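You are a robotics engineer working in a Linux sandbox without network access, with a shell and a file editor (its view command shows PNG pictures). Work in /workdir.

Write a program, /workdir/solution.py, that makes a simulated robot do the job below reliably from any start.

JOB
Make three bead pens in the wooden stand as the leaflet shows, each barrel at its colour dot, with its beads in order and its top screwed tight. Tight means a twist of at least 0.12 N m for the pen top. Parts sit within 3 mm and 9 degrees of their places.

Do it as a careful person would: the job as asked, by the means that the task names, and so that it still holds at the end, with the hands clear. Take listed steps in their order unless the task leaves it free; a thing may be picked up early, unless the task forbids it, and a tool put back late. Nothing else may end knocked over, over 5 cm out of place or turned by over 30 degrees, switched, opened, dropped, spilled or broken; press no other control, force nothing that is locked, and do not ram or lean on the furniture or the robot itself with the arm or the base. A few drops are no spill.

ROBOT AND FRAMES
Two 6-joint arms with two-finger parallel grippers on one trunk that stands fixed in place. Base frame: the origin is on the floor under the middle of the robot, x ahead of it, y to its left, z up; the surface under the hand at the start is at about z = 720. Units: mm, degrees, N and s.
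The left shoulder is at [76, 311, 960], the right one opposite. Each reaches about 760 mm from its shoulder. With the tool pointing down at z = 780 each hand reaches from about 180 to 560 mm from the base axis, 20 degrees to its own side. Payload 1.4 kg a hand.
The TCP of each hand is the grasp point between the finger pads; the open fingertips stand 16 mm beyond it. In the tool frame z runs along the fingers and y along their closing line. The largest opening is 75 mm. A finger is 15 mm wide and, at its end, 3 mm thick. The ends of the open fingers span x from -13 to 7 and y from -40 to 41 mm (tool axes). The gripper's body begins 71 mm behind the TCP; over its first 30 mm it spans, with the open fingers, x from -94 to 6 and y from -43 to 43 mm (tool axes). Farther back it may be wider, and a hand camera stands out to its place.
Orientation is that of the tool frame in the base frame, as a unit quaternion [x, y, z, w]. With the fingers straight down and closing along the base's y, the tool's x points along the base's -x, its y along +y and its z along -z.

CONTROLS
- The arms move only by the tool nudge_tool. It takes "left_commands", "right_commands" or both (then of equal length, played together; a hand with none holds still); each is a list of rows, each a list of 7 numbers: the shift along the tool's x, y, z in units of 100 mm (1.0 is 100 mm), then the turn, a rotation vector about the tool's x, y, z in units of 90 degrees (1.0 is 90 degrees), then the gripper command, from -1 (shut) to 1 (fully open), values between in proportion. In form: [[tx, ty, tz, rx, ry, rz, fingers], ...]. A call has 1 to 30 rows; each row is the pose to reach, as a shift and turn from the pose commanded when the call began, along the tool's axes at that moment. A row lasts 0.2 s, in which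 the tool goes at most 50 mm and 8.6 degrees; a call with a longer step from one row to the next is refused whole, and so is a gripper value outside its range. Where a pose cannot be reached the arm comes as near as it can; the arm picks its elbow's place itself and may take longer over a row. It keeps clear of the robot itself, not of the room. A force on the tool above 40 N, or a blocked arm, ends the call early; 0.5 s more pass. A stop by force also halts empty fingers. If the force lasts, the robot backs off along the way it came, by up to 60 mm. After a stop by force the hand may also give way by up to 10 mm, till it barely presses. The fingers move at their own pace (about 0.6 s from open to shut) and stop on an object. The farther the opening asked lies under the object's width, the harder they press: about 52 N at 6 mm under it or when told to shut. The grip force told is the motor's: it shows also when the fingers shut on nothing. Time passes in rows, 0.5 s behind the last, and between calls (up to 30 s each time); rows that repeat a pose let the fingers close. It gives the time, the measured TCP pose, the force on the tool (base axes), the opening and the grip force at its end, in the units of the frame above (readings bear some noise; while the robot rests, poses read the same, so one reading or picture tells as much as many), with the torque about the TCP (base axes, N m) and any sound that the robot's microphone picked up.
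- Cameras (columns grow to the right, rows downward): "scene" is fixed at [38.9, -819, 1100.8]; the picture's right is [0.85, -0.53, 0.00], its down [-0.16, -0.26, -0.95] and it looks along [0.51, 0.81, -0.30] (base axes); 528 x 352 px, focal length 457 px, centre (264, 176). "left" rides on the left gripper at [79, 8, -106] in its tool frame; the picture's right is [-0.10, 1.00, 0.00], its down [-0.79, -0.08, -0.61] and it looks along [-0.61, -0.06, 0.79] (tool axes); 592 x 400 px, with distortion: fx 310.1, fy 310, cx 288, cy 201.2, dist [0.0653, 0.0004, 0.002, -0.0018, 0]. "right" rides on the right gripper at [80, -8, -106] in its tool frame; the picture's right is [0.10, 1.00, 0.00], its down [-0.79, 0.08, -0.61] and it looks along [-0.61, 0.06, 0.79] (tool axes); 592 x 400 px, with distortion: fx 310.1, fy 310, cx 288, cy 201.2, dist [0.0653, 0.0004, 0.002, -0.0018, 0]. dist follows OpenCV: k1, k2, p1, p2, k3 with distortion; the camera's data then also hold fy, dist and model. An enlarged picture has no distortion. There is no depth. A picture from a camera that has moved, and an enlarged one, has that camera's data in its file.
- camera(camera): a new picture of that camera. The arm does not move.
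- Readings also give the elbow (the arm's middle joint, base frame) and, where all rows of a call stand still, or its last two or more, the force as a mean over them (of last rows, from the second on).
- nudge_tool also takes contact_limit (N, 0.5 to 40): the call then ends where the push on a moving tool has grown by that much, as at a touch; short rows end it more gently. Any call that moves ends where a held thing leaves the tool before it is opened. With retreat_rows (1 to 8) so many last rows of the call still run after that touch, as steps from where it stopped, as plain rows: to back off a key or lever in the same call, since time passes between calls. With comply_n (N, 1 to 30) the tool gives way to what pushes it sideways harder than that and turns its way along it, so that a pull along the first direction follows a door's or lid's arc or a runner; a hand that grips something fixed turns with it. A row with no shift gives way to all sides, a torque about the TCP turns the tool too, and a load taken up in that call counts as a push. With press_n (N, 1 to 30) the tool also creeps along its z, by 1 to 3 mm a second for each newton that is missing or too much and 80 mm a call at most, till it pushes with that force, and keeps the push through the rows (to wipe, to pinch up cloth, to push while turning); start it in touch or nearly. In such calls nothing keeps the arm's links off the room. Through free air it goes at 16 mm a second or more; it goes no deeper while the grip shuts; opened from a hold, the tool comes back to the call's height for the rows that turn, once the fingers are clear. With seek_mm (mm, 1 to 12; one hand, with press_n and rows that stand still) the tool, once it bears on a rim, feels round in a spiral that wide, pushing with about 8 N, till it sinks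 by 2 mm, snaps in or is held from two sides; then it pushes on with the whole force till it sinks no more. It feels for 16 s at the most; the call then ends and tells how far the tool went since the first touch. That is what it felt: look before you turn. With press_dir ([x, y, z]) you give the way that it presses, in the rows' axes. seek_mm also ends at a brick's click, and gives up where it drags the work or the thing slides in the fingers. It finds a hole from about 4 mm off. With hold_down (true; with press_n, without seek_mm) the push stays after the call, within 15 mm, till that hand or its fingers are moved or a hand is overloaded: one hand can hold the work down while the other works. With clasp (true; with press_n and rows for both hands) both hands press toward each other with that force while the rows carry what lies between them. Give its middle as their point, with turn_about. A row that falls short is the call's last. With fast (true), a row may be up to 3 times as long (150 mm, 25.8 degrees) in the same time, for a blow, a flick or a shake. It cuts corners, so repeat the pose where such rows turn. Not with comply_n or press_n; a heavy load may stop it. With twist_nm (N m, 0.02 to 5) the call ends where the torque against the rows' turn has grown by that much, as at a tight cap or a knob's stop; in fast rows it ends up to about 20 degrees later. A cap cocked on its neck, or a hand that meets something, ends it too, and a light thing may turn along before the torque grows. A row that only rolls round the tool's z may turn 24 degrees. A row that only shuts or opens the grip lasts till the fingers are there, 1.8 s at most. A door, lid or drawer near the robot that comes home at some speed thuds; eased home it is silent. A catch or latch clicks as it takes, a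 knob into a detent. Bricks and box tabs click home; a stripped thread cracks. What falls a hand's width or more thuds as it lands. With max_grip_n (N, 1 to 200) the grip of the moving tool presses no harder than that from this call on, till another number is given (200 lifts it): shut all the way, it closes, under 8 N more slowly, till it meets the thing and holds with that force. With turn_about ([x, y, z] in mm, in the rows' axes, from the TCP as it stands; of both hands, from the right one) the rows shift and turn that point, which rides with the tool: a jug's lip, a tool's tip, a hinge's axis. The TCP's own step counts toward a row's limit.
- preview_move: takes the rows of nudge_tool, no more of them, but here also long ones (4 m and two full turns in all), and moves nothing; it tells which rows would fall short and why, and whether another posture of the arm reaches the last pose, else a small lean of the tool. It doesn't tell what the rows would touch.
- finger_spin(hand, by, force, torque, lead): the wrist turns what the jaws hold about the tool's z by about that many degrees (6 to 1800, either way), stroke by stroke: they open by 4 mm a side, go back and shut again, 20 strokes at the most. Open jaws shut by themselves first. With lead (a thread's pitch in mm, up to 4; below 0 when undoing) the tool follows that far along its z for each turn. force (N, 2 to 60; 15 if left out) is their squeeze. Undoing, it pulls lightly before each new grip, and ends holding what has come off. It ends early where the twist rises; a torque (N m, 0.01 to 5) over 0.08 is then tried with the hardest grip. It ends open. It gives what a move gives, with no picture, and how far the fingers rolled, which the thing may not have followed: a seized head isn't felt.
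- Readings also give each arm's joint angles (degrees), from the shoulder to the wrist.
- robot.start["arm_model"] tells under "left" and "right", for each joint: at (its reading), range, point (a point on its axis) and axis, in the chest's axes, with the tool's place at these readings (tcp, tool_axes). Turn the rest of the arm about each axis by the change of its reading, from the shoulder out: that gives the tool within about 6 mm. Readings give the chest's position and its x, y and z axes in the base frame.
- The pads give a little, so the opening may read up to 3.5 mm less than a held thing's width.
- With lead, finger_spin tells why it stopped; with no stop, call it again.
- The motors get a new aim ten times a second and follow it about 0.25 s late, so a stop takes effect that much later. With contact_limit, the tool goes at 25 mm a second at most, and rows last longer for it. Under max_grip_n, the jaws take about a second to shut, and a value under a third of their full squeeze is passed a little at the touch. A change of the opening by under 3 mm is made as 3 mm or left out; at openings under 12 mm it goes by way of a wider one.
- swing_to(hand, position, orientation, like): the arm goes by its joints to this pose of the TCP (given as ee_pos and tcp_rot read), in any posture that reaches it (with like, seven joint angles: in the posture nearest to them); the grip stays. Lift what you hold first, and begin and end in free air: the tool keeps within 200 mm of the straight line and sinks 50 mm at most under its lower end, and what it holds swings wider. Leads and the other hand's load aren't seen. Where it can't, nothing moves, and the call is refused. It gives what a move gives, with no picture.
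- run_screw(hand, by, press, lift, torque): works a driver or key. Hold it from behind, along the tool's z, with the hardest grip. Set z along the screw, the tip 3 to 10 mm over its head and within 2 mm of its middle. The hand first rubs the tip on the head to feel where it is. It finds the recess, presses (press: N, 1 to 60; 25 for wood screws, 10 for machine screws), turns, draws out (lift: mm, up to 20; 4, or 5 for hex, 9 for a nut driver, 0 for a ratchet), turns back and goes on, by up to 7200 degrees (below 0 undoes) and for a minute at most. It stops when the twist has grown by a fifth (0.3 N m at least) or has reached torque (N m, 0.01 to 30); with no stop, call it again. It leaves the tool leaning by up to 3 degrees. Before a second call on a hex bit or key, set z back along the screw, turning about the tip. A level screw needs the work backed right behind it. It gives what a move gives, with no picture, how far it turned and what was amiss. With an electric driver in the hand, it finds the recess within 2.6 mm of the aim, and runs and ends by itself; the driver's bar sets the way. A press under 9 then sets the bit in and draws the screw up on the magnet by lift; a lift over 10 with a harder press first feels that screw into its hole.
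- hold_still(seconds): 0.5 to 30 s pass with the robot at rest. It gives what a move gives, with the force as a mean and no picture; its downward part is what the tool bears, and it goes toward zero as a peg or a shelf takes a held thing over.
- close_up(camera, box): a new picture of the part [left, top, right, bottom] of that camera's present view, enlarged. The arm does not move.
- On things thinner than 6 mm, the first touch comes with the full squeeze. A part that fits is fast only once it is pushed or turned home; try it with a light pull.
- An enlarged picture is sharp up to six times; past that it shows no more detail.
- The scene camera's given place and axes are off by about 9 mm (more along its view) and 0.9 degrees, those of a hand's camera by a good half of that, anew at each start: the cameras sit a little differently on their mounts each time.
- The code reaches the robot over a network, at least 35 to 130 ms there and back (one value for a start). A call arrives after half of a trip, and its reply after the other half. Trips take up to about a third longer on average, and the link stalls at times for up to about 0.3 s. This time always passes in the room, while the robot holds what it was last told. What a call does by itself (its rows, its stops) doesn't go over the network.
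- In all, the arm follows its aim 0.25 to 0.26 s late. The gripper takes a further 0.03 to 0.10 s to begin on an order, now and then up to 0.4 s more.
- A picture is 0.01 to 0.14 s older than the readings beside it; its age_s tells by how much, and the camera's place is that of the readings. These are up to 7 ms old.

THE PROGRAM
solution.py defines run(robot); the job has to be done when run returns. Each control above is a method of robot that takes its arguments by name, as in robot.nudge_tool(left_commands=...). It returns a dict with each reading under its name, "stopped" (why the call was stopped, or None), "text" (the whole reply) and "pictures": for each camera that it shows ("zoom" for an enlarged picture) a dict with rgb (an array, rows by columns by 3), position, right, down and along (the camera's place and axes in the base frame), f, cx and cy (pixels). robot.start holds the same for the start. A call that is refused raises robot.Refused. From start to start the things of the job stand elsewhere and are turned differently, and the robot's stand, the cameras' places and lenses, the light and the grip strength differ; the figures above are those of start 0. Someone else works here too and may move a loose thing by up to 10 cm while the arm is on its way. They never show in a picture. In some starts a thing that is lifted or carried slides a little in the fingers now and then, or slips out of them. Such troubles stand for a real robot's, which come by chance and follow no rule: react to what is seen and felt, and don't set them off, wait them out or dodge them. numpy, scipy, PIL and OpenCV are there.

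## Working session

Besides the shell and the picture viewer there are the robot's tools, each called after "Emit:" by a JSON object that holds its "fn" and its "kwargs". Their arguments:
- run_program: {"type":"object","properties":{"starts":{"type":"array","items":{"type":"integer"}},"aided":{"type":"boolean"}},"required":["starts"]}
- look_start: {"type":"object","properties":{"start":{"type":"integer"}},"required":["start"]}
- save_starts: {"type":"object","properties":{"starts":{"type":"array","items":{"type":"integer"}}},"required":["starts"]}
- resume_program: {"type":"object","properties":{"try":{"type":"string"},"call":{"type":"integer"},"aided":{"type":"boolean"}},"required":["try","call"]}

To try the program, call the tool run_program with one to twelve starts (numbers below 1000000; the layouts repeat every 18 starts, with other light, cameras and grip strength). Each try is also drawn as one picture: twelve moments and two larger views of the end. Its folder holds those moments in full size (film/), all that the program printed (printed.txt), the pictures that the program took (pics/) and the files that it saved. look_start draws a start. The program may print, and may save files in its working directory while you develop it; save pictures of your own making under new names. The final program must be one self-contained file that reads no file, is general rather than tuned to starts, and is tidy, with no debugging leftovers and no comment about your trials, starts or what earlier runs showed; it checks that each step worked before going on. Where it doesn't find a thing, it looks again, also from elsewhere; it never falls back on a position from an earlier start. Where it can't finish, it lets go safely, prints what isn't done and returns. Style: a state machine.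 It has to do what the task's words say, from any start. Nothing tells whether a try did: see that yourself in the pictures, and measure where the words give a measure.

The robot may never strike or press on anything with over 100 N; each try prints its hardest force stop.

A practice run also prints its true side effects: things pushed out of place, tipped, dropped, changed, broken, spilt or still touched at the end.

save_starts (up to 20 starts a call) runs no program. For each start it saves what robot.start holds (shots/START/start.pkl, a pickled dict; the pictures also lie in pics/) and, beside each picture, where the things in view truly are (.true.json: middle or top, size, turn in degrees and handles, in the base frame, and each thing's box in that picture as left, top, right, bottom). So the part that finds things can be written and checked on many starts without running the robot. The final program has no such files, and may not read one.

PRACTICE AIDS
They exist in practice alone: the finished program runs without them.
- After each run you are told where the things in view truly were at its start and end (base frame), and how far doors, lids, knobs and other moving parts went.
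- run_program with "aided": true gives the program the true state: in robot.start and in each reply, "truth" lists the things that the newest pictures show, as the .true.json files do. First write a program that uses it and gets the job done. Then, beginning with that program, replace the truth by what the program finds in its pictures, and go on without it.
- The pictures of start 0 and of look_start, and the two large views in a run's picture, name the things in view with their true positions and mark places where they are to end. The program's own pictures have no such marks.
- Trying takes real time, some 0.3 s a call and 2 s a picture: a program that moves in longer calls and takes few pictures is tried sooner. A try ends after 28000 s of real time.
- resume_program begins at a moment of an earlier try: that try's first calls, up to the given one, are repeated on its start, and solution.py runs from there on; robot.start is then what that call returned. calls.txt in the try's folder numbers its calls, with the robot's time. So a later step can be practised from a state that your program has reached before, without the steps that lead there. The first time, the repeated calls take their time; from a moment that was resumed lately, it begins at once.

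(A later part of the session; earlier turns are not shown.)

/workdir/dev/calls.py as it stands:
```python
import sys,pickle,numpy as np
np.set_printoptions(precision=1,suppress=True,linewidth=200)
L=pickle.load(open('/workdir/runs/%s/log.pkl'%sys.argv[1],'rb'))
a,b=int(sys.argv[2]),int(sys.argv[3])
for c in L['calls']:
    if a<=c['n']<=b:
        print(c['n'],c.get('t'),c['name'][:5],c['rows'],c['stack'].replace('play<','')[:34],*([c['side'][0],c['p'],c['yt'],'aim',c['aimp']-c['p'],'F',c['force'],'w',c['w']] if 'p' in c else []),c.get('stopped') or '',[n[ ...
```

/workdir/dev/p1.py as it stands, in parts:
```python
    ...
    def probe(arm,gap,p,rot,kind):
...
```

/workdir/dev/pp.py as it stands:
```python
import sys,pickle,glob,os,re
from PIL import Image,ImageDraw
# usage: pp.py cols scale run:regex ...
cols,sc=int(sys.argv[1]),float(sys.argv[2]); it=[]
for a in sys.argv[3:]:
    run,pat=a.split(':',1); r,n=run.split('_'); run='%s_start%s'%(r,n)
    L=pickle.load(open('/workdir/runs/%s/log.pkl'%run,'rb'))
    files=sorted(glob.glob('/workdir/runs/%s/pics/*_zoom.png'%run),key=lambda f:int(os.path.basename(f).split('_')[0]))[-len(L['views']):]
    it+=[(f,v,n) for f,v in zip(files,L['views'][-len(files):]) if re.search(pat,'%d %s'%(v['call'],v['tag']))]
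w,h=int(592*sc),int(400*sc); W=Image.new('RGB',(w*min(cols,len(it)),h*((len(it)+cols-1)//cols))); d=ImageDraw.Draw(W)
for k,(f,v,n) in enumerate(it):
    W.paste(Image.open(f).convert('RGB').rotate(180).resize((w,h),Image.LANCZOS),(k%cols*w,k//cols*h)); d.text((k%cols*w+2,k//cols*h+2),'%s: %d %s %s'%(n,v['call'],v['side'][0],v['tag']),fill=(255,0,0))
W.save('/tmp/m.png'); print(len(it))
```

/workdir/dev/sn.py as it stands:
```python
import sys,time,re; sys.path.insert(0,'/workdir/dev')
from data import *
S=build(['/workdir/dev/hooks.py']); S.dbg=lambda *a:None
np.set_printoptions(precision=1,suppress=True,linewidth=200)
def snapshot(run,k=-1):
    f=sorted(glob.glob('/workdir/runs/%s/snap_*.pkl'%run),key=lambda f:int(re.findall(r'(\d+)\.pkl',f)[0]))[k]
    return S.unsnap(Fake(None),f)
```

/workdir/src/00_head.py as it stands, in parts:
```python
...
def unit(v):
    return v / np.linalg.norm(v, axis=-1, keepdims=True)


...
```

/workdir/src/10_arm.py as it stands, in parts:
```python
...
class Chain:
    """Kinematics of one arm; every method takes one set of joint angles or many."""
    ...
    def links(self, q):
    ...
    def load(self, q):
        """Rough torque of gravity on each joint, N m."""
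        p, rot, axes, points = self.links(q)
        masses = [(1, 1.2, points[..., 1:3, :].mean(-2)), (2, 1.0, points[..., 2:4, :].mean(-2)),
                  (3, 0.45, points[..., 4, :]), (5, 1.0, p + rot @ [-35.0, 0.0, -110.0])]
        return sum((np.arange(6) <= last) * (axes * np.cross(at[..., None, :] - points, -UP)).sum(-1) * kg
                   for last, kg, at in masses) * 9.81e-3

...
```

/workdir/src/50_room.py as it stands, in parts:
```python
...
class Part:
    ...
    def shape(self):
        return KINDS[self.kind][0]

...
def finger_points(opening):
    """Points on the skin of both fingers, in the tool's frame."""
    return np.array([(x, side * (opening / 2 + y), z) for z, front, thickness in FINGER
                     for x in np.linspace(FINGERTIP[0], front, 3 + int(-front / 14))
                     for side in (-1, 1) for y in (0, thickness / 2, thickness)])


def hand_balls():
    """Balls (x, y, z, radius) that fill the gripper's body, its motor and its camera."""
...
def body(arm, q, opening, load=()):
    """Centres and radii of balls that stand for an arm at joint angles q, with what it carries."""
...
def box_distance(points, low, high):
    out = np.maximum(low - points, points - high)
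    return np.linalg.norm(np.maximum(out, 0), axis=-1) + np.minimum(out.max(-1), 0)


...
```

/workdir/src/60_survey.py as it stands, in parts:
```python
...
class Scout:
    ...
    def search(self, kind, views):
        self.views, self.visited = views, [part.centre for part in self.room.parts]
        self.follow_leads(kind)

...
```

Emit:
{"fn": "run_program", "kwargs": {"starts": [0,1,2,3,4,5], "aided": true}}

```text
start 0: the program ran to its end; ended at 437 s after 738 calls; force stops 0; side effects: none; picture: runs/037_start0/film.png
truly, at the start (base frame, mm): pen barrel middle [595.0, -370.0, 796.0], turned -90.0 degrees; round bead middle [465.0, 195.0, 733.0], turned -90.0 degrees; faceted bead middle [428.0, -328.0, 733.0], turned 148.0 degrees; flat bead middle [405.0, 250.0, 730.0], turned -90.0 degrees; round bead middle [540.0, 159.0, 733.0], turned -65.0 degrees; pen barrel middle [595.0, -270.0, 796.0], turned -90.0 degrees; round bead middle [375.0, -276.0, 733.0], turned -122.0 degrees; flat bead middle [427.0, 107.0, 730.0], turned 34.0 degrees; round bead middle [575.0, 245.0, 733.0], turned -3.0 degrees; faceted bead middle [488.0, 84.0, 733.0], turned -115.0 degrees; pen barrel middle [595.0, -320.0, 796.0], turned -90.0 degrees; faceted bead middle [434.0, 198.0, 733.0], turned -176.0 degrees; round bead middle [525.0, 195.0, 733.0], turned -90.0 degrees; round bead middle [442.0, -445.0, 733.0], turned -83.0 degrees; flat bead middle [473.0, 233.0, 730.0], turned 78.0 degrees; pen top middle [435.0, 0.0, 733.0], turned 177.0 degrees
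truly, at the end (base frame, mm): pen barrel middle [595.0, -370.0, 796.0], turned -90.0 degrees; round bead middle [465.0, 195.0, 733.0], turned -90.0 degrees; faceted bead middle [428.0, -328.0, 733.0], turned 148.0 degrees; flat bead middle [405.0, 250.0, 730.0], turned -90.0 degrees; pen barrel middle [595.0, -270.0, 796.0], turned -90.0 degrees; round bead middle [375.0, -276.0, 733.0], turned -122.0 degrees; flat bead middle [427.0, 107.0, 730.0], turned 34.0 degrees; faceted bead middle [488.0, 84.0, 733.0], turned -115.0 degrees; pen barrel middle [595.0, -320.0, 796.0], turned -90.0 degrees; faceted bead middle [434.0, 198.0, 733.0], turned -176.0 degrees; round bead middle [525.0, 195.0, 733.0], turned -90.0 degrees; round bead middle [442.0, -445.0, 733.0], turned -83.0 degrees; flat bead middle [473.0, 233.0, 730.0], turned 78.0 degrees; pen top middle [435.0, 0.0, 733.0], turned 177.0 degrees; pen top middle [369.0, -68.0, 733.0], turned -173.0 degrees; pen top middle [342.0, -148.0, 727.0], turned 89.0 degrees
260
0 [548.1  -22.87 900.  ] -72.04385733297873 54 2500
1 [369.27 -75.53 900.  ] 27.169415169712906 70 2347
2 [ 500.69 -107.37  900.  ] 3.7442032322307455 45 2500
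3 [378.18   6.32 900.  ] -12.495676967486546 70 1755
4 [484.07 -98.18 900.  ] 68.10306158145734 44 2500
5 [443.03  22.68 900.  ] 11.77697229303061 66 2500
6 [399.11   0.13 900.  ] 21.718915103202242 70 1533

start 1: the program ran to its end; ended at 401 s after 700 calls; force stops 0; side effects: none; picture: runs/037_start1/film.png
truly, at the start (base frame, mm): pen barrel middle [495.0, -370.0, 796.0], turned -90.0 degrees; round bead middle [365.0, 195.0, 733.0], turned -90.0 degrees; faceted bead middle [312.0, -264.0, 733.0], turned 11.0 degrees; round bead middle [443.0, 118.0, 733.0], turned -49.0 degrees; pen barrel middle [495.0, -270.0, 796.0], turned -90.0 degrees; round bead middle [320.0, -189.0, 733.0], turned 26.0 degrees; flat bead middle [330.0, 131.0, 730.0], turned 151.0 degrees; round bead middle [400.0, 314.0, 733.0], turned 110.0 degrees; faceted bead middle [365.0, 140.0, 733.0], turned -90.0 degrees; pen barrel middle [495.0, -320.0, 796.0], turned -90.0 degrees; faceted bead middle [310.0, 234.0, 733.0], turned -10.0 degrees; round bead middle [466.0, 232.0, 733.0], turned -177.0 degrees; round bead middle [265.0, -397.0, 733.0], turned -123.0 degrees; flat bead middle [365.0, 250.0, 730.0], turned -90.0 degrees; pen top middle [324.0, -15.0, 733.0], turned 77.0 degrees; pen top middle [264.0, -56.0, 733.0], turned 180.0 degrees
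truly, at the end (base frame, mm): pen barrel middle [495.0, -370.0, 796.0], turned -90.0 degrees; round bead middle [365.0, 195.0, 733.0], turned -90.0 degrees; faceted bead middle [312.0, -264.0, 733.0], turned 11.0 degrees; round bead middle [443.0, 118.0, 733.0], turned -49.0 degrees; pen barrel middle [495.0, -270.0, 796.0], turned -90.0 degrees; round bead middle [320.0, -189.0, 733.0], turned 26.0 degrees; flat bead middle [330.0, 131.0, 730.0], turned 151.0 degrees; round bead middle [400.0, 314.0, 733.0], turned 110.0 degrees; faceted bead middle [365.0, 140.0, 733.0], turned -90.0 degrees; pen barrel middle [495.0, -320.0, 796.0], turned -90.0 degrees; faceted bead middle [310.0, 234.0, 733.0], turned -10.0 degrees; round bead middle [466.0, 232.0, 733.0], turned -177.0 degrees; round bead middle [265.0, -397.0, 733.0], turned -123.0 degrees; flat bead middle [365.0, 250.0, 730.0], turned -90.0 degrees; pen top middle [324.0, -15.0, 733.0], turned 77.0 degrees; pen top middle [264.0, -56.0, 733.0], turned 180.0 degrees
260
0 [504.42  16.24 900.  ] -18.181978941018187 31 2500
1 [495.65 -67.64 900.  ] -40.1260510490317 70 1922
2 [483.27 -76.28 900.  ] 10.545081115987095 28 2500
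3 [470.97 -92.42 900.  ] -2.6291702985558842 62 2500
4 [503.35 116.75 900.  ] 16.355873107991954 59 2500
5 [435.72 -20.51 900.  ] -10.989730900144558 59 2500
6 [446.19 -29.4  900.  ] 73.99700635480156 70 1966

start 2: the program ran to its end; ended at 409 s after 712 calls; force stops 0; side effects: none; picture: runs/037_start2/film.png
truly, at the start (base frame, mm): pen barrel middle [495.0, -370.0, 796.0], turned -90.0 degrees; round bead middle [365.0, 195.0, 733.0], turned -90.0 degrees; faceted bead middle [239.0, -282.0, 728.0], turned -1.0 degrees; flat bead middle [307.0, 313.0, 730.0], turned 136.0 degrees; round bead middle [479.0, 130.0, 733.0], turned 74.0 degrees; pen barrel middle [495.0, -270.0, 796.0], turned -90.0 degrees; round bead middle [289.0, -215.0, 733.0], turned -54.0 degrees; flat bead middle [314.0, 98.0, 730.0], turned -4.0 degrees; round bead middle [465.0, 306.0, 733.0], turned 20.0 degrees; faceted bead middle [365.0, 140.0, 733.0], turned -90.0 degrees; pen barrel middle [495.0, -320.0, 796.0], turned -90.0 degrees; faceted bead middle [305.0, 195.0, 733.0], turned -90.0 degrees; round bead middle [403.0, 173.0, 733.0], turned -68.0 degrees; flat bead middle [342.0, 272.0, 730.0], turned -172.0 degrees; pen top middle [248.0, 78.0, 726.0], turned -85.0 degrees; pen top middle [301.0, -23.0, 733.0], turned 83.0 degrees
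truly, at the end (base frame, mm): pen barrel middle [495.0, -370.0, 796.0], turned -90.0 degrees; round bead middle [365.0, 195.0, 733.0], turned -90.0 degrees; faceted bead middle [239.0, -282.0, 728.0], turned -1.0 degrees; flat bead middle [307.0, 313.0, 730.0], turned 136.0 degrees; round bead middle [479.0, 130.0, 733.0], turned 74.0 degrees; pen barrel middle [495.0, -270.0, 796.0], turned -90.0 degrees; round bead middle [289.0, -215.0, 733.0], turned -54.0 degrees; flat bead middle [314.0, 98.0, 730.0], turned -4.0 degrees; round bead middle [465.0, 306.0, 733.0], turned 20.0 degrees; faceted bead middle [365.0, 140.0, 733.0], turned -90.0 degrees; pen barrel middle [495.0, -320.0, 796.0], turned -90.0 degrees; faceted bead middle [305.0, 195.0, 733.0], turned -90.0 degrees; round bead middle [403.0, 173.0, 733.0], turned -68.0 degrees; round bead middle [280.0, -389.0, 733.0], turned -126.0 degrees; flat bead middle [342.0, 272.0, 730.0], turned -172.0 degrees; pen top middle [248.0, 78.0, 726.0], turned -85.0 degrees
260
0 [537.28 118.78 900.  ] 10.618396672663064 2 2500
1 [454.68 -95.01 900.  ] -75.39191648110767 70 1209
2 [495.92  84.68 900.  ] -75.47360890469339 39 2500
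3 [462.38 -69.02 900.  ] -5.928039785291091 70 2193
4 [390.31 107.64 900.  ] 34.17341998109366 70 1116
5 [526.25  50.02 900.  ] 50.758866200056545 70 2386
6 [415.1  -23.62 900.  ] 8.202392732554898 70 1939

start 3: the program ran to its end; ended at 369 s after 745 calls; force stops 0; side effects: none; picture: runs/037_start3/film.png
truly, at the start (base frame, mm): pen barrel middle [445.0, -370.0, 796.0], turned -90.0 degrees; round bead middle [317.0, 183.0, 733.0], turned -102.0 degrees; faceted bead middle [239.0, -265.0, 733.0], turned 99.0 degrees; flat bead middle [276.0, 286.0, 730.0], turned -169.0 degrees; round bead middle [427.0, 129.0, 733.0], turned 169.0 degrees; pen barrel middle [445.0, -270.0, 796.0], turned -90.0 degrees; flat bead middle [255.0, 140.0, 730.0], turned -90.0 degrees; round bead middle [416.0, 282.0, 733.0], turned 57.0 degrees; faceted bead middle [345.0, 99.0, 733.0], turned -44.0 degrees; pen barrel middle [445.0, -320.0, 796.0], turned -90.0 degrees; faceted bead middle [255.0, 195.0, 733.0], turned -90.0 degrees; round bead middle [410.0, 217.0, 733.0], turned -24.0 degrees; flat bead middle [315.0, 250.0, 730.0], turned -90.0 degrees; pen top middle [275.0, 39.0, 733.0], turned 169.0 degrees; pen top middle [214.0, -42.0, 733.0], turned 110.0 degrees; pen top middle [293.0, -171.0, 733.0], turned 78.0 degrees
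truly, at the end (base frame, mm): pen barrel middle [445.0, -370.0, 796.0], turned -90.0 degrees; round bead middle [317.0, 183.0, 733.0], turned -102.0 degrees; flat bead middle [276.0, 286.0, 730.0], turned -169.0 degrees; round bead middle [427.0, 129.0, 733.0], turned 169.0 degrees; pen barrel middle [445.0, -270.0, 796.0], turned -90.0 degrees; flat bead middle [255.0, 140.0, 730.0], turned -90.0 degrees; round bead middle [416.0, 282.0, 733.0], turned 57.0 degrees; faceted bead middle [345.0, 99.0, 733.0], turned -44.0 degrees; pen barrel middle [445.0, -320.0, 796.0], turned -90.0 degrees; faceted bead middle [255.0, 195.0, 733.0], turned -90.0 degrees; round bead middle [410.0, 217.0, 733.0], turned -24.0 degrees; flat bead middle [315.0, 250.0, 730.0], turned -90.0 degrees; pen top middle [275.0, 39.0, 733.0], turned 169.0 degrees; pen top middle [293.0, -171.0, 733.0], turned 78.0 degrees; project board middle [345.0, -50.0, 738.0], turned -90.0 degrees; pen stand middle [365.0, -50.0, 746.0], turned -90.0 degrees
260
0 [450.13 -19.1  900.  ] -32.128677973134394 70 1241
1 [452.45   5.91 900.  ] 12.638121186121076 46 2500
2 [436.79  69.83 900.  ] 14.422818539932017 30 2500
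3 [483.63  -6.73 900.  ] -92.162826341494 70 2160
4 [496.16  -9.41 900.  ] 43.233937474591116 70 2324
5 [454.72 105.39 900.  ] 57.14763019733408 70 1148
6 [425.9   93.86 900.  ] -5.811338845671717 70 1770

start 4: the program ran to its end; ended at 432 s after 661 calls; force stops 0; side effects: none; picture: runs/037_start4/film.png
truly, at the start (base frame, mm): pen barrel middle [495.0, -270.0, 796.0], turned -90.0 degrees; round bead middle [365.0, 295.0, 733.0], turned -90.0 degrees; faceted bead middle [301.0, -159.0, 733.0], turned 72.0 degrees; flat bead middle [306.0, 377.0, 730.0], turned 151.0 degrees; round bead middle [422.0, 253.0, 733.0], turned 38.0 degrees; pen barrel middle [495.0, -170.0, 796.0], turned -90.0 degrees; round bead middle [308.0, -89.0, 733.0], turned 139.0 degrees; flat bead middle [305.0, 240.0, 730.0], turned -90.0 degrees; round bead middle [400.0, 428.0, 733.0], turned 85.0 degrees; faceted bead middle [360.0, 256.0, 733.0], turned 6.0 degrees; pen barrel middle [495.0, -220.0, 796.0], turned -90.0 degrees; faceted bead middle [325.0, 302.0, 733.0], turned 54.0 degrees; round bead middle [438.0, 313.0, 733.0], turned -139.0 degrees; round bead middle [242.0, -294.0, 727.0], turned 25.0 degrees; flat bead middle [354.0, 401.0, 730.0], turned -49.0 degrees; pen top middle [266.0, 175.0, 733.0], turned 145.0 degrees
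truly, at the end (base frame, mm): pen barrel middle [495.0, -270.0, 796.0], turned -90.0 degrees; round bead middle [365.0, 295.0, 733.0], turned -90.0 degrees; faceted bead middle [301.0, -159.0, 733.0], turned 72.0 degrees; flat bead middle [306.0, 377.0, 730.0], turned 151.0 degrees; round bead middle [422.0, 253.0, 733.0], turned 38.0 degrees; pen barrel middle [495.0, -170.0, 796.0], turned -90.0 degrees; round bead middle [308.0, -89.0, 733.0], turned 139.0 degrees; flat bead middle [305.0, 240.0, 730.0], turned -90.0 degrees; round bead middle [400.0, 428.0, 733.0], turned 85.0 degrees; faceted bead middle [360.0, 256.0, 733.0], turned 6.0 degrees; pen barrel middle [495.0, -220.0, 796.0], turned -90.0 degrees; faceted bead middle [325.0, 302.0, 733.0], turned 54.0 degrees; round bead middle [438.0, 313.0, 733.0], turned -139.0 degrees; round bead middle [242.0, -294.0, 727.0], turned 25.0 degrees; flat bead middle [354.0, 401.0, 730.0], turned -49.0 degrees; pen top middle [266.0, 175.0, 733.0], turned 145.0 degrees
260
0 [433.67  99.88 900.  ] -30.549238114483614 69 2500
1 [ 541.27 -108.83  900.  ] -1.0080872007684611 24 2500
2 [366.81 -87.66 900.  ] -85.08300998615803 70 849
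3 [509.7  108.91 900.  ] -11.380396717829328 17 2500
4 [490.08 -60.5  900.  ] 94.2265445081413 42 2500
5 [451.7   86.13 900.  ] 35.897554035508364 70 1597
6 [ 414.9  -100.47  900.  ] 6.685018807076666 49 2500

start 5: the program ran to its end; ended at 418 s after 679 calls; force stops 0; side effects: none; picture: runs/037_start5/film.png
truly, at the start (base frame, mm): pen barrel middle [495.0, -320.0, 796.0], turned -90.0 degrees; round bead middle [395.0, 225.0, 733.0], turned -137.0 degrees; faceted bead middle [300.0, -260.0, 733.0], turned -90.0 degrees; flat bead middle [309.0, 336.0, 730.0], turned -150.0 degrees; round bead middle [476.0, 155.0, 733.0], turned 60.0 degrees; pen barrel middle [495.0, -220.0, 796.0], turned -90.0 degrees; round bead middle [340.0, -229.0, 733.0], turned -105.0 degrees; flat bead middle [321.0, 197.0, 730.0], turned 115.0 degrees; round bead middle [455.0, 331.0, 733.0], turned 25.0 degrees; faceted bead middle [379.0, 163.0, 733.0], turned 18.0 degrees; pen barrel middle [495.0, -270.0, 796.0], turned -90.0 degrees; faceted bead middle [331.0, 266.0, 733.0], turned -50.0 degrees; round bead middle [455.0, 237.0, 733.0], turned -38.0 degrees; round bead middle [284.0, -296.0, 733.0], turned 145.0 degrees; flat bead middle [355.0, 319.0, 730.0], turned -136.0 degrees; pen top middle [247.0, 125.0, 727.0], turned -19.0 degrees
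truly, at the end (base frame, mm): pen barrel middle [495.0, -320.0, 796.0], turned -90.0 degrees; round bead middle [395.0, 225.0, 733.0], turned -137.0 degrees; faceted bead middle [300.0, -260.0, 733.0], turned -90.0 degrees; flat bead middle [309.0, 336.0, 730.0], turned -150.0 degrees; round bead middle [476.0, 155.0, 733.0], turned 60.0 degrees; pen barrel middle [495.0, -220.0, 796.0], turned -90.0 degrees; round bead middle [340.0, -229.0, 733.0], turned -105.0 degrees; flat bead middle [321.0, 197.0, 730.0], turned 115.0 degrees; round bead middle [455.0, 331.0, 733.0], turned 25.0 degrees; faceted bead middle [379.0, 163.0, 733.0], turned 18.0 degrees; pen barrel middle [495.0, -270.0, 796.0], turned -90.0 degrees; faceted bead middle [331.0, 266.0, 733.0], turned -50.0 degrees; round bead middle [455.0, 237.0, 733.0], turned -38.0 degrees; round bead middle [284.0, -296.0, 733.0], turned 145.0 degrees; flat bead middle [355.0, 319.0, 730.0], turned -136.0 degrees; yellow t-shirt middle [440.0, 590.0, 752.0], its own corners (two of the hem, then the upper outer ends) [[444.0, 511.0, 721.0], [441.0, 583.0, 721.0], [543.0, 629.0, 721.0], [364.0, 529.0, 721.0]], the middle of its top edge [465.0, 684.0, 722.0], 21% lying open
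260
0 [384.8  -96.45 900.  ] -52.64789854600238 70 904
1 [534.78 128.43 900.  ] -11.955623310979817 7 2500
2 [ 438.79 -101.65  900.  ] -16.88240025840887 70 1761
3 [367.71  54.41 900.  ] -15.122822857243754 70 1764
4 [558.83 -45.87 900.  ] -23.290954974731264 2 2500
5 [513.1   77.25 900.  ] 64.96953314595184 70 2136
6 [436.14  79.44 900.  ] 46.07941250202454 70 1347
```

```bash
cd /workdir/dev; cat > g1.py <<'EOF'
from sn import *
from collections import Counter
def samples():
    D=[]
    for f in sorted(glob.glob('/workdir/runs/037_start*/probe.pkl')):
        model,chest,axes,out=pickle.load(open(f,'rb'))
        ch={h:S.Chain(model[h],np.array(chest),np.array(axes)) for h in('left','right')}
        for o in out:
            t=o['text']; m=re.search(r'\(row (\d+): ([^;]*); short by ([\d.]+) mm and ([\d.]+)',t)
            o['ch']=ch[o['side']]; o['och']=ch['left' if o['side']=='right' else 'right']
            o['row']=int(m[1]) if m else None; o['why']=m[2] if m else t[:40]; o['short']=(float(m[3]),float(m[4])) if m else None
            D.append(o)
    return D
class A:
    def __init__(s,ch): s.chain=ch
    def bend(s,q): return 0*q
if __name__=='__main__':
    D=samples()
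    print(Counter((o['kind'],o['why'],'early' if o['row'] and o['row']<=2 else '') for o in D))
    nf=len(S.finger_points(10)); names=['fing']*nf+['body']*12+['motor']*3+['brack']*5+['cam']*12+['fore']*5+['wrist']*5
    G={}
    for o in D:
        if not o['row'] or o['row']<=2: continue
        q=o['Q'][o['row']-2]; c,r=S.body(A(o['ch']),q,o['w'])
        if o['kind']=='plate' and 'body' in o['why']:
            g=S.box_distance(c,*S.PLATE)-r; G.setdefault(('plate',names[g.argmin()]),[]).append((g.min(),o['short'][0]))
        if o['kind']=='arm' and 'other' in o['why']:
            c2,r2=S.body(A(o['och']),o['oq'],o['ow']); d=np.linalg.norm(c[:,None]-c2,axis=-1)-r[:,None]-r2; i,j=np.unravel_index(d.argmin(),d.shape)
            G.setdefault((names[i],names[j]),[]).append((d.min(),o['short'][0]))
    for k,v in sorted(G.items()): v=np.array(v); print(k,len(v),np.quantile(v[:,0],[0,.1,.5,.9,1]),np.quantile(v[:,1],[.1,.5,.9]))
    ch=D[0]['ch']; print(ch.zero); print(ch.points); print(ch.axes); print(ch.tcp); print(ch.tool)
EOF
python3 g1.py
```

```text
Counter({('arm', 'every row is in reach', ''): 1365, ('plate', "the arm would meet the robot's body", ''): 1014, ('arm', 'joint 4 at its end (1 is at the shoulder)', 'early'): 419, ('plate', 'every row is in reach', ''): 330, ('arm', 'the arm would meet the other arm', ''): 282, ('arm', "the arm can't take that pose from this posture", 'early'): 183, ('plate', 'joint 4 at its end (1 is at the shoulder)', 'early'): 123, ('plate', "the arm can't take that pose from this posture", 'early'): 68, ('arm', 'the arm would meet the other arm', 'early'): 58, ('plate', 'joint 6 at its end (1 is at the shoulder)', 'early'): 9, ('plate', 'the arm is stretched', 'early'): 8, ('arm', 'the arm is stretched', 'early'): 7, ('plate', "the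 arm would meet the robot's body", 'early'): 4, ('plate', 'joint 3 at its end (1 is at the shoulder)', 'early'): 3, ('arm', 'joint 6 at its end (1 is at the shoulder)', 'early'): 1, ('plate', 'joint 4, 6 at its end (1 is at the shoulder)', 'early'): 1})
('body', 'body') 1 [3.1 3.1 3.1 3.1 3.1] [3. 3. 3.]
('body', 'wrist') 7 [-11.3  -9.2  -1.7   5.2   6. ] [3.6 4.  5. ]
('cam', 'fore') 2 [-18.  -17.6 -16.1 -14.7 -14.3] [3.1 3.5 3.9]
('cam', 'wrist') 84 [-25.7 -13.4  -4.3   1.6   7.5] [3. 4. 5.]
('fing', 'body') 58 [-14.4 -10.4  -3.    3.3   8.1] [3. 4. 5.]
('fing', 'fing') 5 [1.5 1.8 3.6 4.3 4.8] [4. 4. 4.]
('fing', 'fore') 14 [-8.8 -5.7  4.6 10.9 16. ] [4. 4. 5.]
('fing', 'wrist') 108 [-19.5  -9.4   4.2   8.7  11.4] [3. 4. 5.]
('plate', 'body') 162 [-9.6 -7.4 -2.7 -0.6  5.5] [3. 4. 5.]
('plate', 'brack') 3 [-10.9 -10.1  -6.8  -0.8   0.7] [3.  3.  4.6]
('plate', 'cam') 382 [-18.3 -10.1  -4.2   0.    6.2] [3. 4. 5.]
('plate', 'fing') 450 [-7.6 -5.2 -2.7  1.4 43.4] [3. 4. 5.]
('plate', 'fore') 11 [-3.8 -2.9 -1.9  0.9  2.5] [3. 4. 5.]
('plate', 'motor') 2 [-6.7 -6.5 -5.6 -4.7 -4.5] [4.1 4.5 4.9]
('plate', 'wrist') 4 [-10.7  -9.6  -6.6  -2.9  -1.4] [3.6 5.  5. ]
('wrist', 'fore') 2 [-0.6  0.9  6.9 13.  14.5] [4. 4. 4.]
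('wrist', 'wrist') 1 [17.6 17.6 17.6 17.6 17.6] [3. 3. 3.]
[29.7 13.2 95.4 71.3 89.5 29.1]
[[  60.  -299.9  919. ]
 [  77.4 -290.   959.9]
 [ 129.9 -259.8 1216.9]
 [ 348.1 -135.2 1195.5]
 [ 382.5 -115.4 1121.5]
 [ 348.2 -134.8 1086.2]]
[[ 0.   0.   1. ]
 [-0.5  0.9  0. ]
 [-0.5  0.9  0. ]
 [-0.5  0.9  0. ]
 [-0.9 -0.5 -0. ]
 [-0.   0.  -1. ]]
[ 303.8 -134.2  955.3]
[[-1. -0. -0.]
 [-0.  1.  0.]
 [ 0.  0. -1.]]
```

```bash
cd /workdir/dev; cat > g2.py <<'EOF'
from g1 import *
from scipy.optimize import least_squares
D=samples(); hb=S.hand_balls()
def frames(ch,q):
    p,rot,ax,pt=ch.links(q); e1=S.unit(pt[3]-pt[2]); 
    f3=np.c_[e1,ax[3],np.cross(e1,ax[3])]
    f4=np.c_[-ax[4],ax[3],np.cross(-ax[4],ax[3])]
    return p,rot,pt[3],f3,pt[4],f4
def pack(sel):
    out=[]
    for o,q,b in sel:
        out.append((frames(o['ch'],q),frames(o['och'],o['oq']),S.finger_points(o['w']),S.finger_points(o['ow']),b))
    return out
sel=[]
for o in D:
    if o['kind']!='arm': continue
    if o['row'] and o['row']>2 and 'other' in o['why']:
        k=o['row']-2-o['short'][0]/2.2
        if k>=0: sel.append((o,o['Q'][int(k)]+(o['Q'][int(k)+1]-o['Q'][int(k)])*(k%1),1))
    elif not o['row']: sel.append((o,o['Q'][-2],0))
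F=pack(sel); B=np.array([f[4] for f in F]); print(len(F),B.sum())
def stack(k): return [np.array([f[k][i] for f in F]) for i in range(6)]+[np.array([f[2+k] for f in F])]
M,O=stack(0),stack(1)
keep=np.flatnonzero(np.isin(np.arange(M[6].shape[1])%3,[0,2]))
def balls(X,x):
    p,rot,p3,f3,p4,f4,fp=X
    fr,br,cr,mr,fo=x[:5]; W=x[5:5+4*NW].reshape(-1,4)
    hand=np.concatenate([fp[:,keep],np.broadcast_to(hb[:,:3],(len(p),32,3))],1)
    c=[p[:,None]+hand@rot.swapaxes(1,2), p3[:,None]+np.array([[-s,0,0] for s in(0,40,80,120,160)])@f3.swapaxes(1,2), p4[:,None]+W[:,:3]@f4.swapaxes(1,2)]
    return np.concatenate(c,1),np.r_[np.full(len(keep),fr),np.full(12,br),np.full(3,mr),np.full(17,cr),np.full(5,fo),W[:,3]]
def gaps(x,who=False):
    a,ra=balls(M,x); b,rb=balls(O,x); a=np.float32(a-M[0][:,None]); b=np.float32(b-M[0][:,None])
    d=np.sqrt(np.maximum((a*a).sum(-1)[:,:,None]+(b*b).sum(-1)[:,None]-2*a@b.swapaxes(1,2),0))-np.float32(ra[:,None]+rb)
    d=d.reshape(len(a),-1)
    return (d.min(1),np.unravel_index(d.argmin(1),(len(ra),len(rb)))) if who else d.min(1)
def res(x):
    g=gaps(x).astype(float); return np.r_[np.where(B==1,g,np.minimum(g,0)),(x-x0)*0.05]
print(F[0][0][2]-F[0][0][4], (F[0][0][2]-F[0][0][4])@F[0][0][5])
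NW=3; x0=np.r_[2,17,8,33,40, 0,0,0,40, 20,0,0,35, -10,0,40,35.]
def jac(x):
    r=res(x); return np.array([(res(x+0.3*e)-r)/0.3 for e in np.eye(len(x))]).T
r=least_squares(res,x0,jac,loss='soft_l1',f_scale=2,max_nfev=15); x=r.x; print(x[:5]); print(x[5:].reshape(-1,4))
g,(i,j)=gaps(x,True); names=np.array(['fing']*len(keep)+['body']*12+['motor']*3+['brack']*5+['cam']*12+['fore']*5+['w0','w1','w2'])
for k in sorted(set(zip(names[i],names[j]))):
    m=(names[i]==k[0])&(names[j]==k[1])
    print(k,(m&(B==1)).sum(),np.quantile(g[m&(B==1)],[0,.1,.5,.9,1]) if (m&(B==1)).any() else '', 'free',(m&(B==0)).sum(),np.quantile(g[m&(B==0)],[0,.1]) if (m&(B==0)).any() else '')
EOF
time python3 g2.py
```

```text
1647 282
[-61.1 -56.9   9.2] [-39.6   0.   74.1]
[ 0.6 -0.2 -2.8 33.2 46.6]
[[-76.5  24.5 -31.5   5.9]
 [ 23.1  -2.2   1.2  37.1]
 [-21.2   2.5   1.8  36. ]]
(np.str_('body'), np.str_('fing')) 0  free 1 [4.7 4.7]
(np.str_('body'), np.str_('w1')) 0  free 1 [-0.3 -0.3]
(np.str_('brack'), np.str_('fing')) 0  free 1 [5.4 5.4]
(np.str_('brack'), np.str_('w2')) 0  free 1 [0.9 0.9]
(np.str_('cam'), np.str_('body')) 0  free 6 [12.6 13.5]
(np.str_('cam'), np.str_('fing')) 0  free 36 [3.7 5.3]
(np.str_('cam'), np.str_('fore')) 2 [-6.5 -6.1 -4.4 -2.7 -2.3] free 6 [-4.7 -3.7]
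(np.str_('cam'), np.str_('motor')) 0  free 7 [12.6 13.2]
(np.str_('cam'), np.str_('w1')) 32 [-7.  -3.2  0.1  5.4 14.2] free 32 [-3.3  0.6]
(np.str_('cam'), np.str_('w2')) 45 [-5.1 -3.4  0.  10.1 18.2] free 39 [-3.2 -0.9]
(np.str_('fing'), np.str_('body')) 0  free 23 [1.1 1.5]
(np.str_('fing'), np.str_('fing')) 13 [ 0.4  0.7  1.7  6.1 13.4] free 1142 [-0.9  0.3]
(np.str_('fing'), np.str_('fore')) 18 [-7.5 -4.8  3.3 10.8 12.9] free 3 [-1.2 -0.8]
(np.str_('fing'), np.str_('motor')) 0  free 7 [-13.   -3.9]
(np.str_('fing'), np.str_('w0')) 9 [-3.1 -2.2 -0.1  2.3  5.7] free 0 
(np.str_('fing'), np.str_('w1')) 85 [-10.5  -3.9   0.    4.5  10.4] free 30 [-6.2 -1.6]
(np.str_('fing'), np.str_('w2')) 69 [-8.8 -3.2 -0.1  5.8  8.3] free 16 [0.4 2.4]
(np.str_('fore'), np.str_('fing')) 0  free 1 [13.9 13.9]
(np.str_('fore'), np.str_('fore')) 0  free 1 [23.6 23.6]
(np.str_('fore'), np.str_('w2')) 0  free 1 [-10.8 -10.8]
(np.str_('motor'), np.str_('fing')) 0  free 1 [5.4 5.4]
(np.str_('motor'), np.str_('w0')) 2 [0.8 1.4 3.9 6.4 7. ] free 2 [1.9 2. ]
(np.str_('motor'), np.str_('w1')) 1 [-0.7 -0.7 -0.7 -0.7 -0.7] free 0 
(np.str_('w0'), np.str_('fore')) 1 [-2. -2. -2. -2. -2.] free 0 
(np.str_('w0'), np.str_('w0')) 0  free 2 [0.5 1.4]
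(np.str_('w0'), np.str_('w2')) 1 [-0.9 -0.9 -0.9 -0.9 -0.9] free 0 
(np.str_('w1'), np.str_('fing')) 0  free 2 [-5.7 -5.3]
(np.str_('w1'), np.str_('fore')) 2 [-11.8 -10.   -2.9   4.2   6. ] free 0 
(np.str_('w2'), np.str_('fing')) 0  free 2 [-1.2 -0.3]
(np.str_('w2'), np.str_('w1')) 2 [-0.8  0.3  4.3  8.4  9.4] free 1 [4.2 4.2]
(np.str_('w2'), np.str_('w2')) 0  free 1 [2.8 2.8]
real	2m14.572s
user	1m28.106s
sys	0m47.127s
```

```bash
cd /workdir; grep -n "TROUBLE" runs/035_start*/dbg.txt | sed 's/runs.035_start//; s/.dbg.txt//' | awk '{$1=substr($1,1,2); print}' | cut -c1-110 | awk '{k=$1; for(i=4;i<=NF;i++)k=k" "$i; if(k!=last)print; last=k}'; echo; grep -n -A14 "STATE fetch.* green" runs/035_start42/dbg.txt | head -60 | cut -c1-170
```

```text
36 564 TROUBLE the left fingers are not to be seen
36 636 TROUBLE the rod of the purple pen is not to be seen
36 680 TROUBLE the right arm did not get through
38 831 TROUBLE the top part did not come between the fingers
38 961 TROUBLE the left fingers are not to be seen
38 TROUBLE the left fingers are not to be seen
39 300 TROUBLE no blue part is to be found
39 TROUBLE the green part did not come between the fingers
41 157 TROUBLE the white part is not where it was
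41 856 TROUBLE the fingers did not close on the teal barrel
41 892 TROUBLE the top of the teal pen is not to be seen
41 964 TROUBLE the fingers did not close on the top of the teal pen
41 TROUBLE the fingers did not close on the top of the teal pen
42 484 TROUBLE the green part did not come between the fingers
45 644 TROUBLE the left fingers are not to be seen
45 820 TROUBLE the fingers did not close on the top part
45 869 TROUBLE the teal barrel is not to be seen
47 856 TROUBLE the right fingers are not to be seen
47 861 TROUBLE no clear way for the right arm
47 865 TROUBLE the right fingers are not to be seen
47 870 TROUBLE no clear way for the right arm
47 874 TROUBLE the right fingers are not to be seen
47 879 TROUBLE no clear way for the right arm
47 883 TROUBLE the right fingers are not to be seen
47 888 TROUBLE no clear way for the right arm
49 765 TROUBLE the top part did not come between the fingers
49 826 TROUBLE the right arm did not get through
49 904 TROUBLE the top part did not come between the fingers
49 969 TROUBLE the right fingers are not to be seen
51 99 TROUBLE the teal barrel is not where it was
51 99 TROUBLE the teal barrel cannot be taken
51 227 TROUBLE the white part does not go on the pink pen
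52 776 TROUBLE the top of the teal pen is not to be seen
52 TROUBLE the fingers did not close on the top of the teal pen
52 TROUBLE the top of the teal pen does not get tight
52 TROUBLE the top of the teal pen is not to be seen
53 743 TROUBLE the right fingers are not to be seen
53 745 TROUBLE no clear way for the left arm

201: 452 STATE fetch purple green 742.30
202- 452 grip green False right [ 251.2 -283.6  726.7] 30.00 -10 -10 67.30
203- 455 confirm by outline green 0.82
204- 455 confirm green 0.82 [-0.4  0.1  0. ]
205- 462 low green 0.78 [ 0.4 -0.2] 2.57
206- 462   miss [-7.5  2.3  0. ]
207- 469 low green 0.71 [-0.1  1.9] -2.84
208- 469   miss [10.2 -1.8  0. ]
209- 476 low green 0.80 [ 0.4 -0.6] 2.67
210- 476   miss [-12.5   2.2   0. ]
211- 482 low green 0.74 [-0.3  1.9] -2.98
212- 482   miss [11.8 -2.8  0. ]
213- 484 TROUBLE the green part did not come between the fingers
214- 484 STATE recover purple green 785.80
215- 484 STATE look_again purple green 785.80
--
221: 490 STATE fetch purple green 796.90
222- 490 grip green False right [ 251.1 -283.6  726.9] 30.00 -10 -10 67.17
223- 492 confirm by outline green 0.81
224- 492 confirm green 0.81 [-0.3  0.2  0. ]
225- 498 low green 0.80 [ 0.6 -0.6] 2.43
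226- 498   miss [-10.3   2.9   0. ]
227- 504 low green 0.75 [0.3 1.6] -2.79
228- 504   miss [11.8 -3.1  0. ]
229- 510 low green 0.80 [ 0.6 -1. ] 2.78
230- 510   miss [-9.5  2.7  0. ]
231- 516 low green 0.72 [-0.2  2. ] -2.85
232- 516   miss [11.9 -2.2  0. ]
233- 518 TROUBLE the green part did not come between the fingers
234- 518 STATE recover purple green 835.50
235- 518 STATE look_again purple green 835.50
--
241: 524 STATE fetch purple green 846.50
242- 524 grip green False right [ 250.4 -283.3  726.7] 30.00 -10 -10 66.95
243- 526 confirm by outline green 0.80
244- 526 confirm green 0.80 [ 0.  -0.2  0. ]
245- 532 low green 0.80 [ 0.7 -0.5] 2.45
246- 532   miss [-8.6  2.1  0. ]
247- 538 low green 0.71 [0.3 2.1] -2.71
248- 538   miss [10.4 -1.9  0. ]
249- 545 low green 0.80 [ 0.5 -0.5] 2.69
250- 545   miss [-9.6  2.1  0. ]
251- 551 low green 0.70 [0.1 1.9] -2.84
252- 551   miss [10.1 -2.5  0. ]
253- 553 TROUBLE the green part did not come between the fingers
254- 553 STATE recover purple green 885.40
255- 553 STATE look_again purple green 885.40
--
261: 559 STATE fetch purple green 896.40
262- 559 grip green False right [ 250.5 -283.3  726.8] 30.00 -10 -10 66.98
263- 561 confirm by outline green 0.83
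264- 561 confirm green 0.83 [-0.2  0.1  0. ]
265- 567 low green 0.79 [ 0.8 -0.8] 2.69
266- 567   miss [-8.3  2.   0. ]
267- 573 low green 0.69 [-0.2  2. ] -2.82
268- 573   miss [9.6 0.1 0. ]
269- 580 low green 0.75 [-0.1 -0.8] 2.76
270- 580   miss [-9.5  0.1  0. ]
271- 588 low green 0.70 [0.1 1.5] -2.83
272- 588   miss [ 9.1 -0.9  0. ]
```

```bash
cd /workdir/dev; python3 calls.py 035_start42 453 483 | cut -c1-150; python3 pp.py 3 0.6 035_42:'^(455|462|469|476|482) '; grep -n -B3 -A22 "STATE fetch.* green" ../runs/035_start42/dbg.txt | tail -45 | cut -c1-150
```

```text
453 746.6 nudge 16 follow<travel<park<fetch l [258.  408.8 964.9] [20.   5.6] aim [-8.4  0.5 -2.5] F [2.8 0.9 0.9] w 27.5  
454 750.0 nudge 14 follow<travel<reach_for<fetch r [ 251.7 -282.5  782. ] [30.1 -9.8] aim [-3.6 -3.5 -2. ] F [0.  0.3 1.1] w 26.2  
455 None close 0 look<reach_for<fetch<run<run  
456 751.8 nudge 4 follow<go<straddle<take r [ 251.3 -282.8  759.5] [ 30. -10.] aim [-3.1 -1.1 -3.5] F [-1.2 -0.8  1.7] w 26.2  
457 753.6 nudge 6 follow<go<hover<straddle r [ 268.4 -279.2  744.9] [30.  -9.3] aim [ 3.9  1.  -2.2] F [-2.3 -0.1  1.1] w 26.2  
458 754.8 nudge 3 trim<settle<hover<straddle r [ 264.5 -280.2  745.2] [ 30. -10.] aim [ 4.5  0.3 -0.6] F [-1.5  0.   0.4] w 26.2  
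459 756.2 nudge 4 dip<sink<touch_down<straddle r [ 260.2 -281.2  742.5] [ 30.  -11.2] aim [-2.8 -1.1 -5.6] F [-1.8  0.   5.4] w 26.2  
460 757.4 nudge 3 dip<sink<touch_down<straddle r [ 260.4 -281.2  742.6] [ 30.  -11.8] aim [-6.9 -1.9 -8.8] F [-0.6  1.6  9.1] w 26.2  
461 758.6 nudge 3 dip<sink<touch_down<straddle r [ 260.9 -281.3  742.5] [ 30.  -12.3] aim [-11.4  -2.7 -11.8] F [ 0.7  2.1 15. ] w 26.0  
462 None close 0 look<straddle<take<fetch<run  
463 760.2 nudge 4 dip<straddle<take<fetch r [ 269.2 -279.6  749.4] [ 30.  -10.1] aim [3.1 0.3 3.7] F [ 1.9  1.5 -1.3] w 26.2  
464 761.8 nudge 5 follow<go<hover<straddle r [ 253.7 -282.8  743.5] [ 30.  -10.7] aim [4.1 0.6 2.9] F [ 1.8  0.8 -1.9] w 26.2  
465 763.0 nudge 3 trim<settle<hover<straddle r [ 258.3 -281.8  746.9] [30.  -9.9] aim [-1.2 -0.6 -1.7] F [ 1.1 -0.1 -0.1] w 26.2  
466 764.7 nudge 5 dip<sink<touch_down<straddle r [ 249.1 -283.7  740.2] [ 30.  -12.4] aim [-2.3 -0.8 -3.1] F [-0.8  0.9  1.7] w 26.2  
467 765.9 nudge 3 dip<<genexpr><touch_down<straddle r [ 245.5 -284.5  737.4] [ 30.  -13.3] aim [-2.9 -0.9 -3.5] F [0.1 1.2 1.2] w 26.2  
468 767.1 nudge 3 dip<<genexpr><touch_down<straddle r [ 245.  -284.6  737.1] [ 30.  -13.5] aim [-6.9 -1.6 -6.5] F [0.1 0.7 7.8] w 26.2  
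469 None close 0 look<straddle<take<fetch<run  
470 768.6 nudge 4 dip<straddle<take<fetch r [ 255.9 -282.4  744.6] [ 30.  -10.7] aim [2.6 0.2 3. ] F [ 1.1  0.3 -1.5] w 26.2  
471 770.1 nudge 4 follow<go<hover<straddle r [ 270.5 -279.4  746.6] [30.  -9.7] aim [-2.5  2.1 -2.1] F [-1.3 -0.7  1.3] w 26.2  
472 771.3 nudge 3 trim<settle<hover<straddle r [ 266.7 -278.6  744.2] [ 29.9 -10.2] aim [2.  0.5 1.3] F [-1.2 -0.9 -0.4] w 26.2  
473 772.7 nudge 4 dip<sink<touch_down<straddle r [ 264.3 -279.1  742.4] [ 29.9 -11. ] aim [-5.4 -0.9 -5.4] F [-1.   0.9  5.8] w 26.2  
474 773.9 nudge 3 dip<sink<touch_down<straddle r [ 264.4 -279.2  742.5] [ 29.9 -11.6] aim [-9.4 -1.6 -8.6] F [ 0.2  0.2 10.3] w 26.2  
475 775.1 nudge 3 dip<sink<touch_down<straddle r [ 265.  -279.2  742.6] [ 29.9 -11.9] aim [-13.8  -2.4 -11.8] F [ 1.5  1.8 15.7] w 26.0  
476 None close 0 look<straddle<take<fetch<run  
477 776.6 nudge 4 dip<straddle<take<fetch r [ 272.3 -277.7  748.5] [ 29.9 -10.1] aim [3.4 1.3 4.4] F [ 2.   0.1 -1.7] w 26.2  
478 778.4 nudge 6 follow<go<hover<straddle r [ 253.3 -282.3  743.7] [ 30.  -10.2] aim [ 3.  -2.5  2.7] F [ 2.3  0.9 -1.4] w 26.2  
479 779.9 nudge 4 dip<sink<touch_down<straddle r [ 248.4 -283.4  740.7] [ 29.9 -11.4] aim [-3.5 -1.3 -3.7] F [-0.9 -0.3  1.2] w 26.2  
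480 781.1 nudge 3 dip<sink<touch_down<straddle r [ 243.1 -284.5  736.9] [ 29.9 -12.8] aim [-2.5 -1.1 -3.1] F [-1.4  0.7  2.9] w 26.2  
481 782.3 nudge 3 dip<<genexpr><touch_down<straddle r [ 243.  -284.5  737. ] [ 29.9 -12.8] aim [-6.8 -1.9 -6.4] F [-0.4  1.2  9. ] w 26.2  
482 None close 0 look<straddle<take<fetch<run  
483 783.8 nudge 4 dip<straddle<take<fetch r [ 253.2 -282.4  744. ] [ 30.  -10.2] aim [3.2 0.1 3.6] F [ 1.4  0.3 -2.9] w 26.2  
5
299- 630   axis [-0.85, -0.49, 0.19] 0.72 0.29 [0.7 0.7]
300- 630 STATE locate purple green 998.50
301: 630 STATE fetch purple green 998.50
302- 630 grip green False right [ 250.3 -283.2  727.1] 30.00 -10 -10 67.26
303- 632 confirm by outline green 0.83
304- 632 confirm green 0.83 [-0.2 -0.1  0. ]
305- 638 low green 0.78 [ 0.5 -0.7] 2.69
306- 638   miss [-8.9  2.6  0. ]
307- 644 low green 0.74 [-0.1  1.5] -2.63
308- 644   miss [11.6 -2.3  0. ]
309- 650 low green 0.81 [-0.  -0.7] 2.68
310- 650   miss [-11.7   3.1   0. ]
311- 656 low green 0.72 [-0.2  1.5] -2.65
312- 656   miss [ 9.1 -2.9  0. ]
313- 658 TROUBLE the green part did not come between the fingers
314- 658 STATE recover purple green 1036.30
315- 658 STATE look_again purple green 1036.30
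316- 660 study green [ 250.3 -283.2  727. ] 0.83
317- 662 study green [ 249.5 -283.4  727. ] 0.88
318- 664 study green [ 250.4 -283.   727. ] 0.83
319- 664   axis [-0.85, -0.49, 0.19] 0.72 0.23 [0.7 0.7]
320- 664 STATE locate purple green 1047.40
321: 664 STATE fetch purple green 1047.40
322- 664 grip green False right [ 250.1 -283.2  727.1] 30.00 -10 -10 67.43
323- 666 confirm by outline green 0.81
324- 666 confirm green 0.81 [-0.2 -0.   0. ]
325- 672 low green 0.77 [ 0.7 -0.9] 2.85
326- 672   miss [-8.5  1.7  0. ]
327- 679 low green 0.70 [-0.   1.4] -2.57
328- 679   miss [ 9.2 -0.8  0. ]
329- 685 low green 0.78 [ 0.1 -0.8] 2.87
330- 685   miss [-9.1  1.9  0. ]
331- 691 low green 0.72 [0.  1.5] -2.37
332- 691   miss [ 9.5 -1.8  0. ]
333- 693 TROUBLE the green part did not come between the fingers
334- 693 STATE recover purple green 1086.50
335- 693 STATE choose purple green 1086.50
336- 693 STATE locate pink red 1086.50
337- 693 STATE fetch pink red 1086.50
338- 693 grip red True left [477.6 268.4 732.9] -4.33 20 20 0.01
339- 696 confirm red 0.76 [-1.8  0.5  0. ]
340- 703 low red 0.81 [-0.4  1.7] -4.16
341- 703   miss [2.5 0.4 0. ]
342- 704 grip 14.50 15.70
343- 706 STATE place pink red 1107.60
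```

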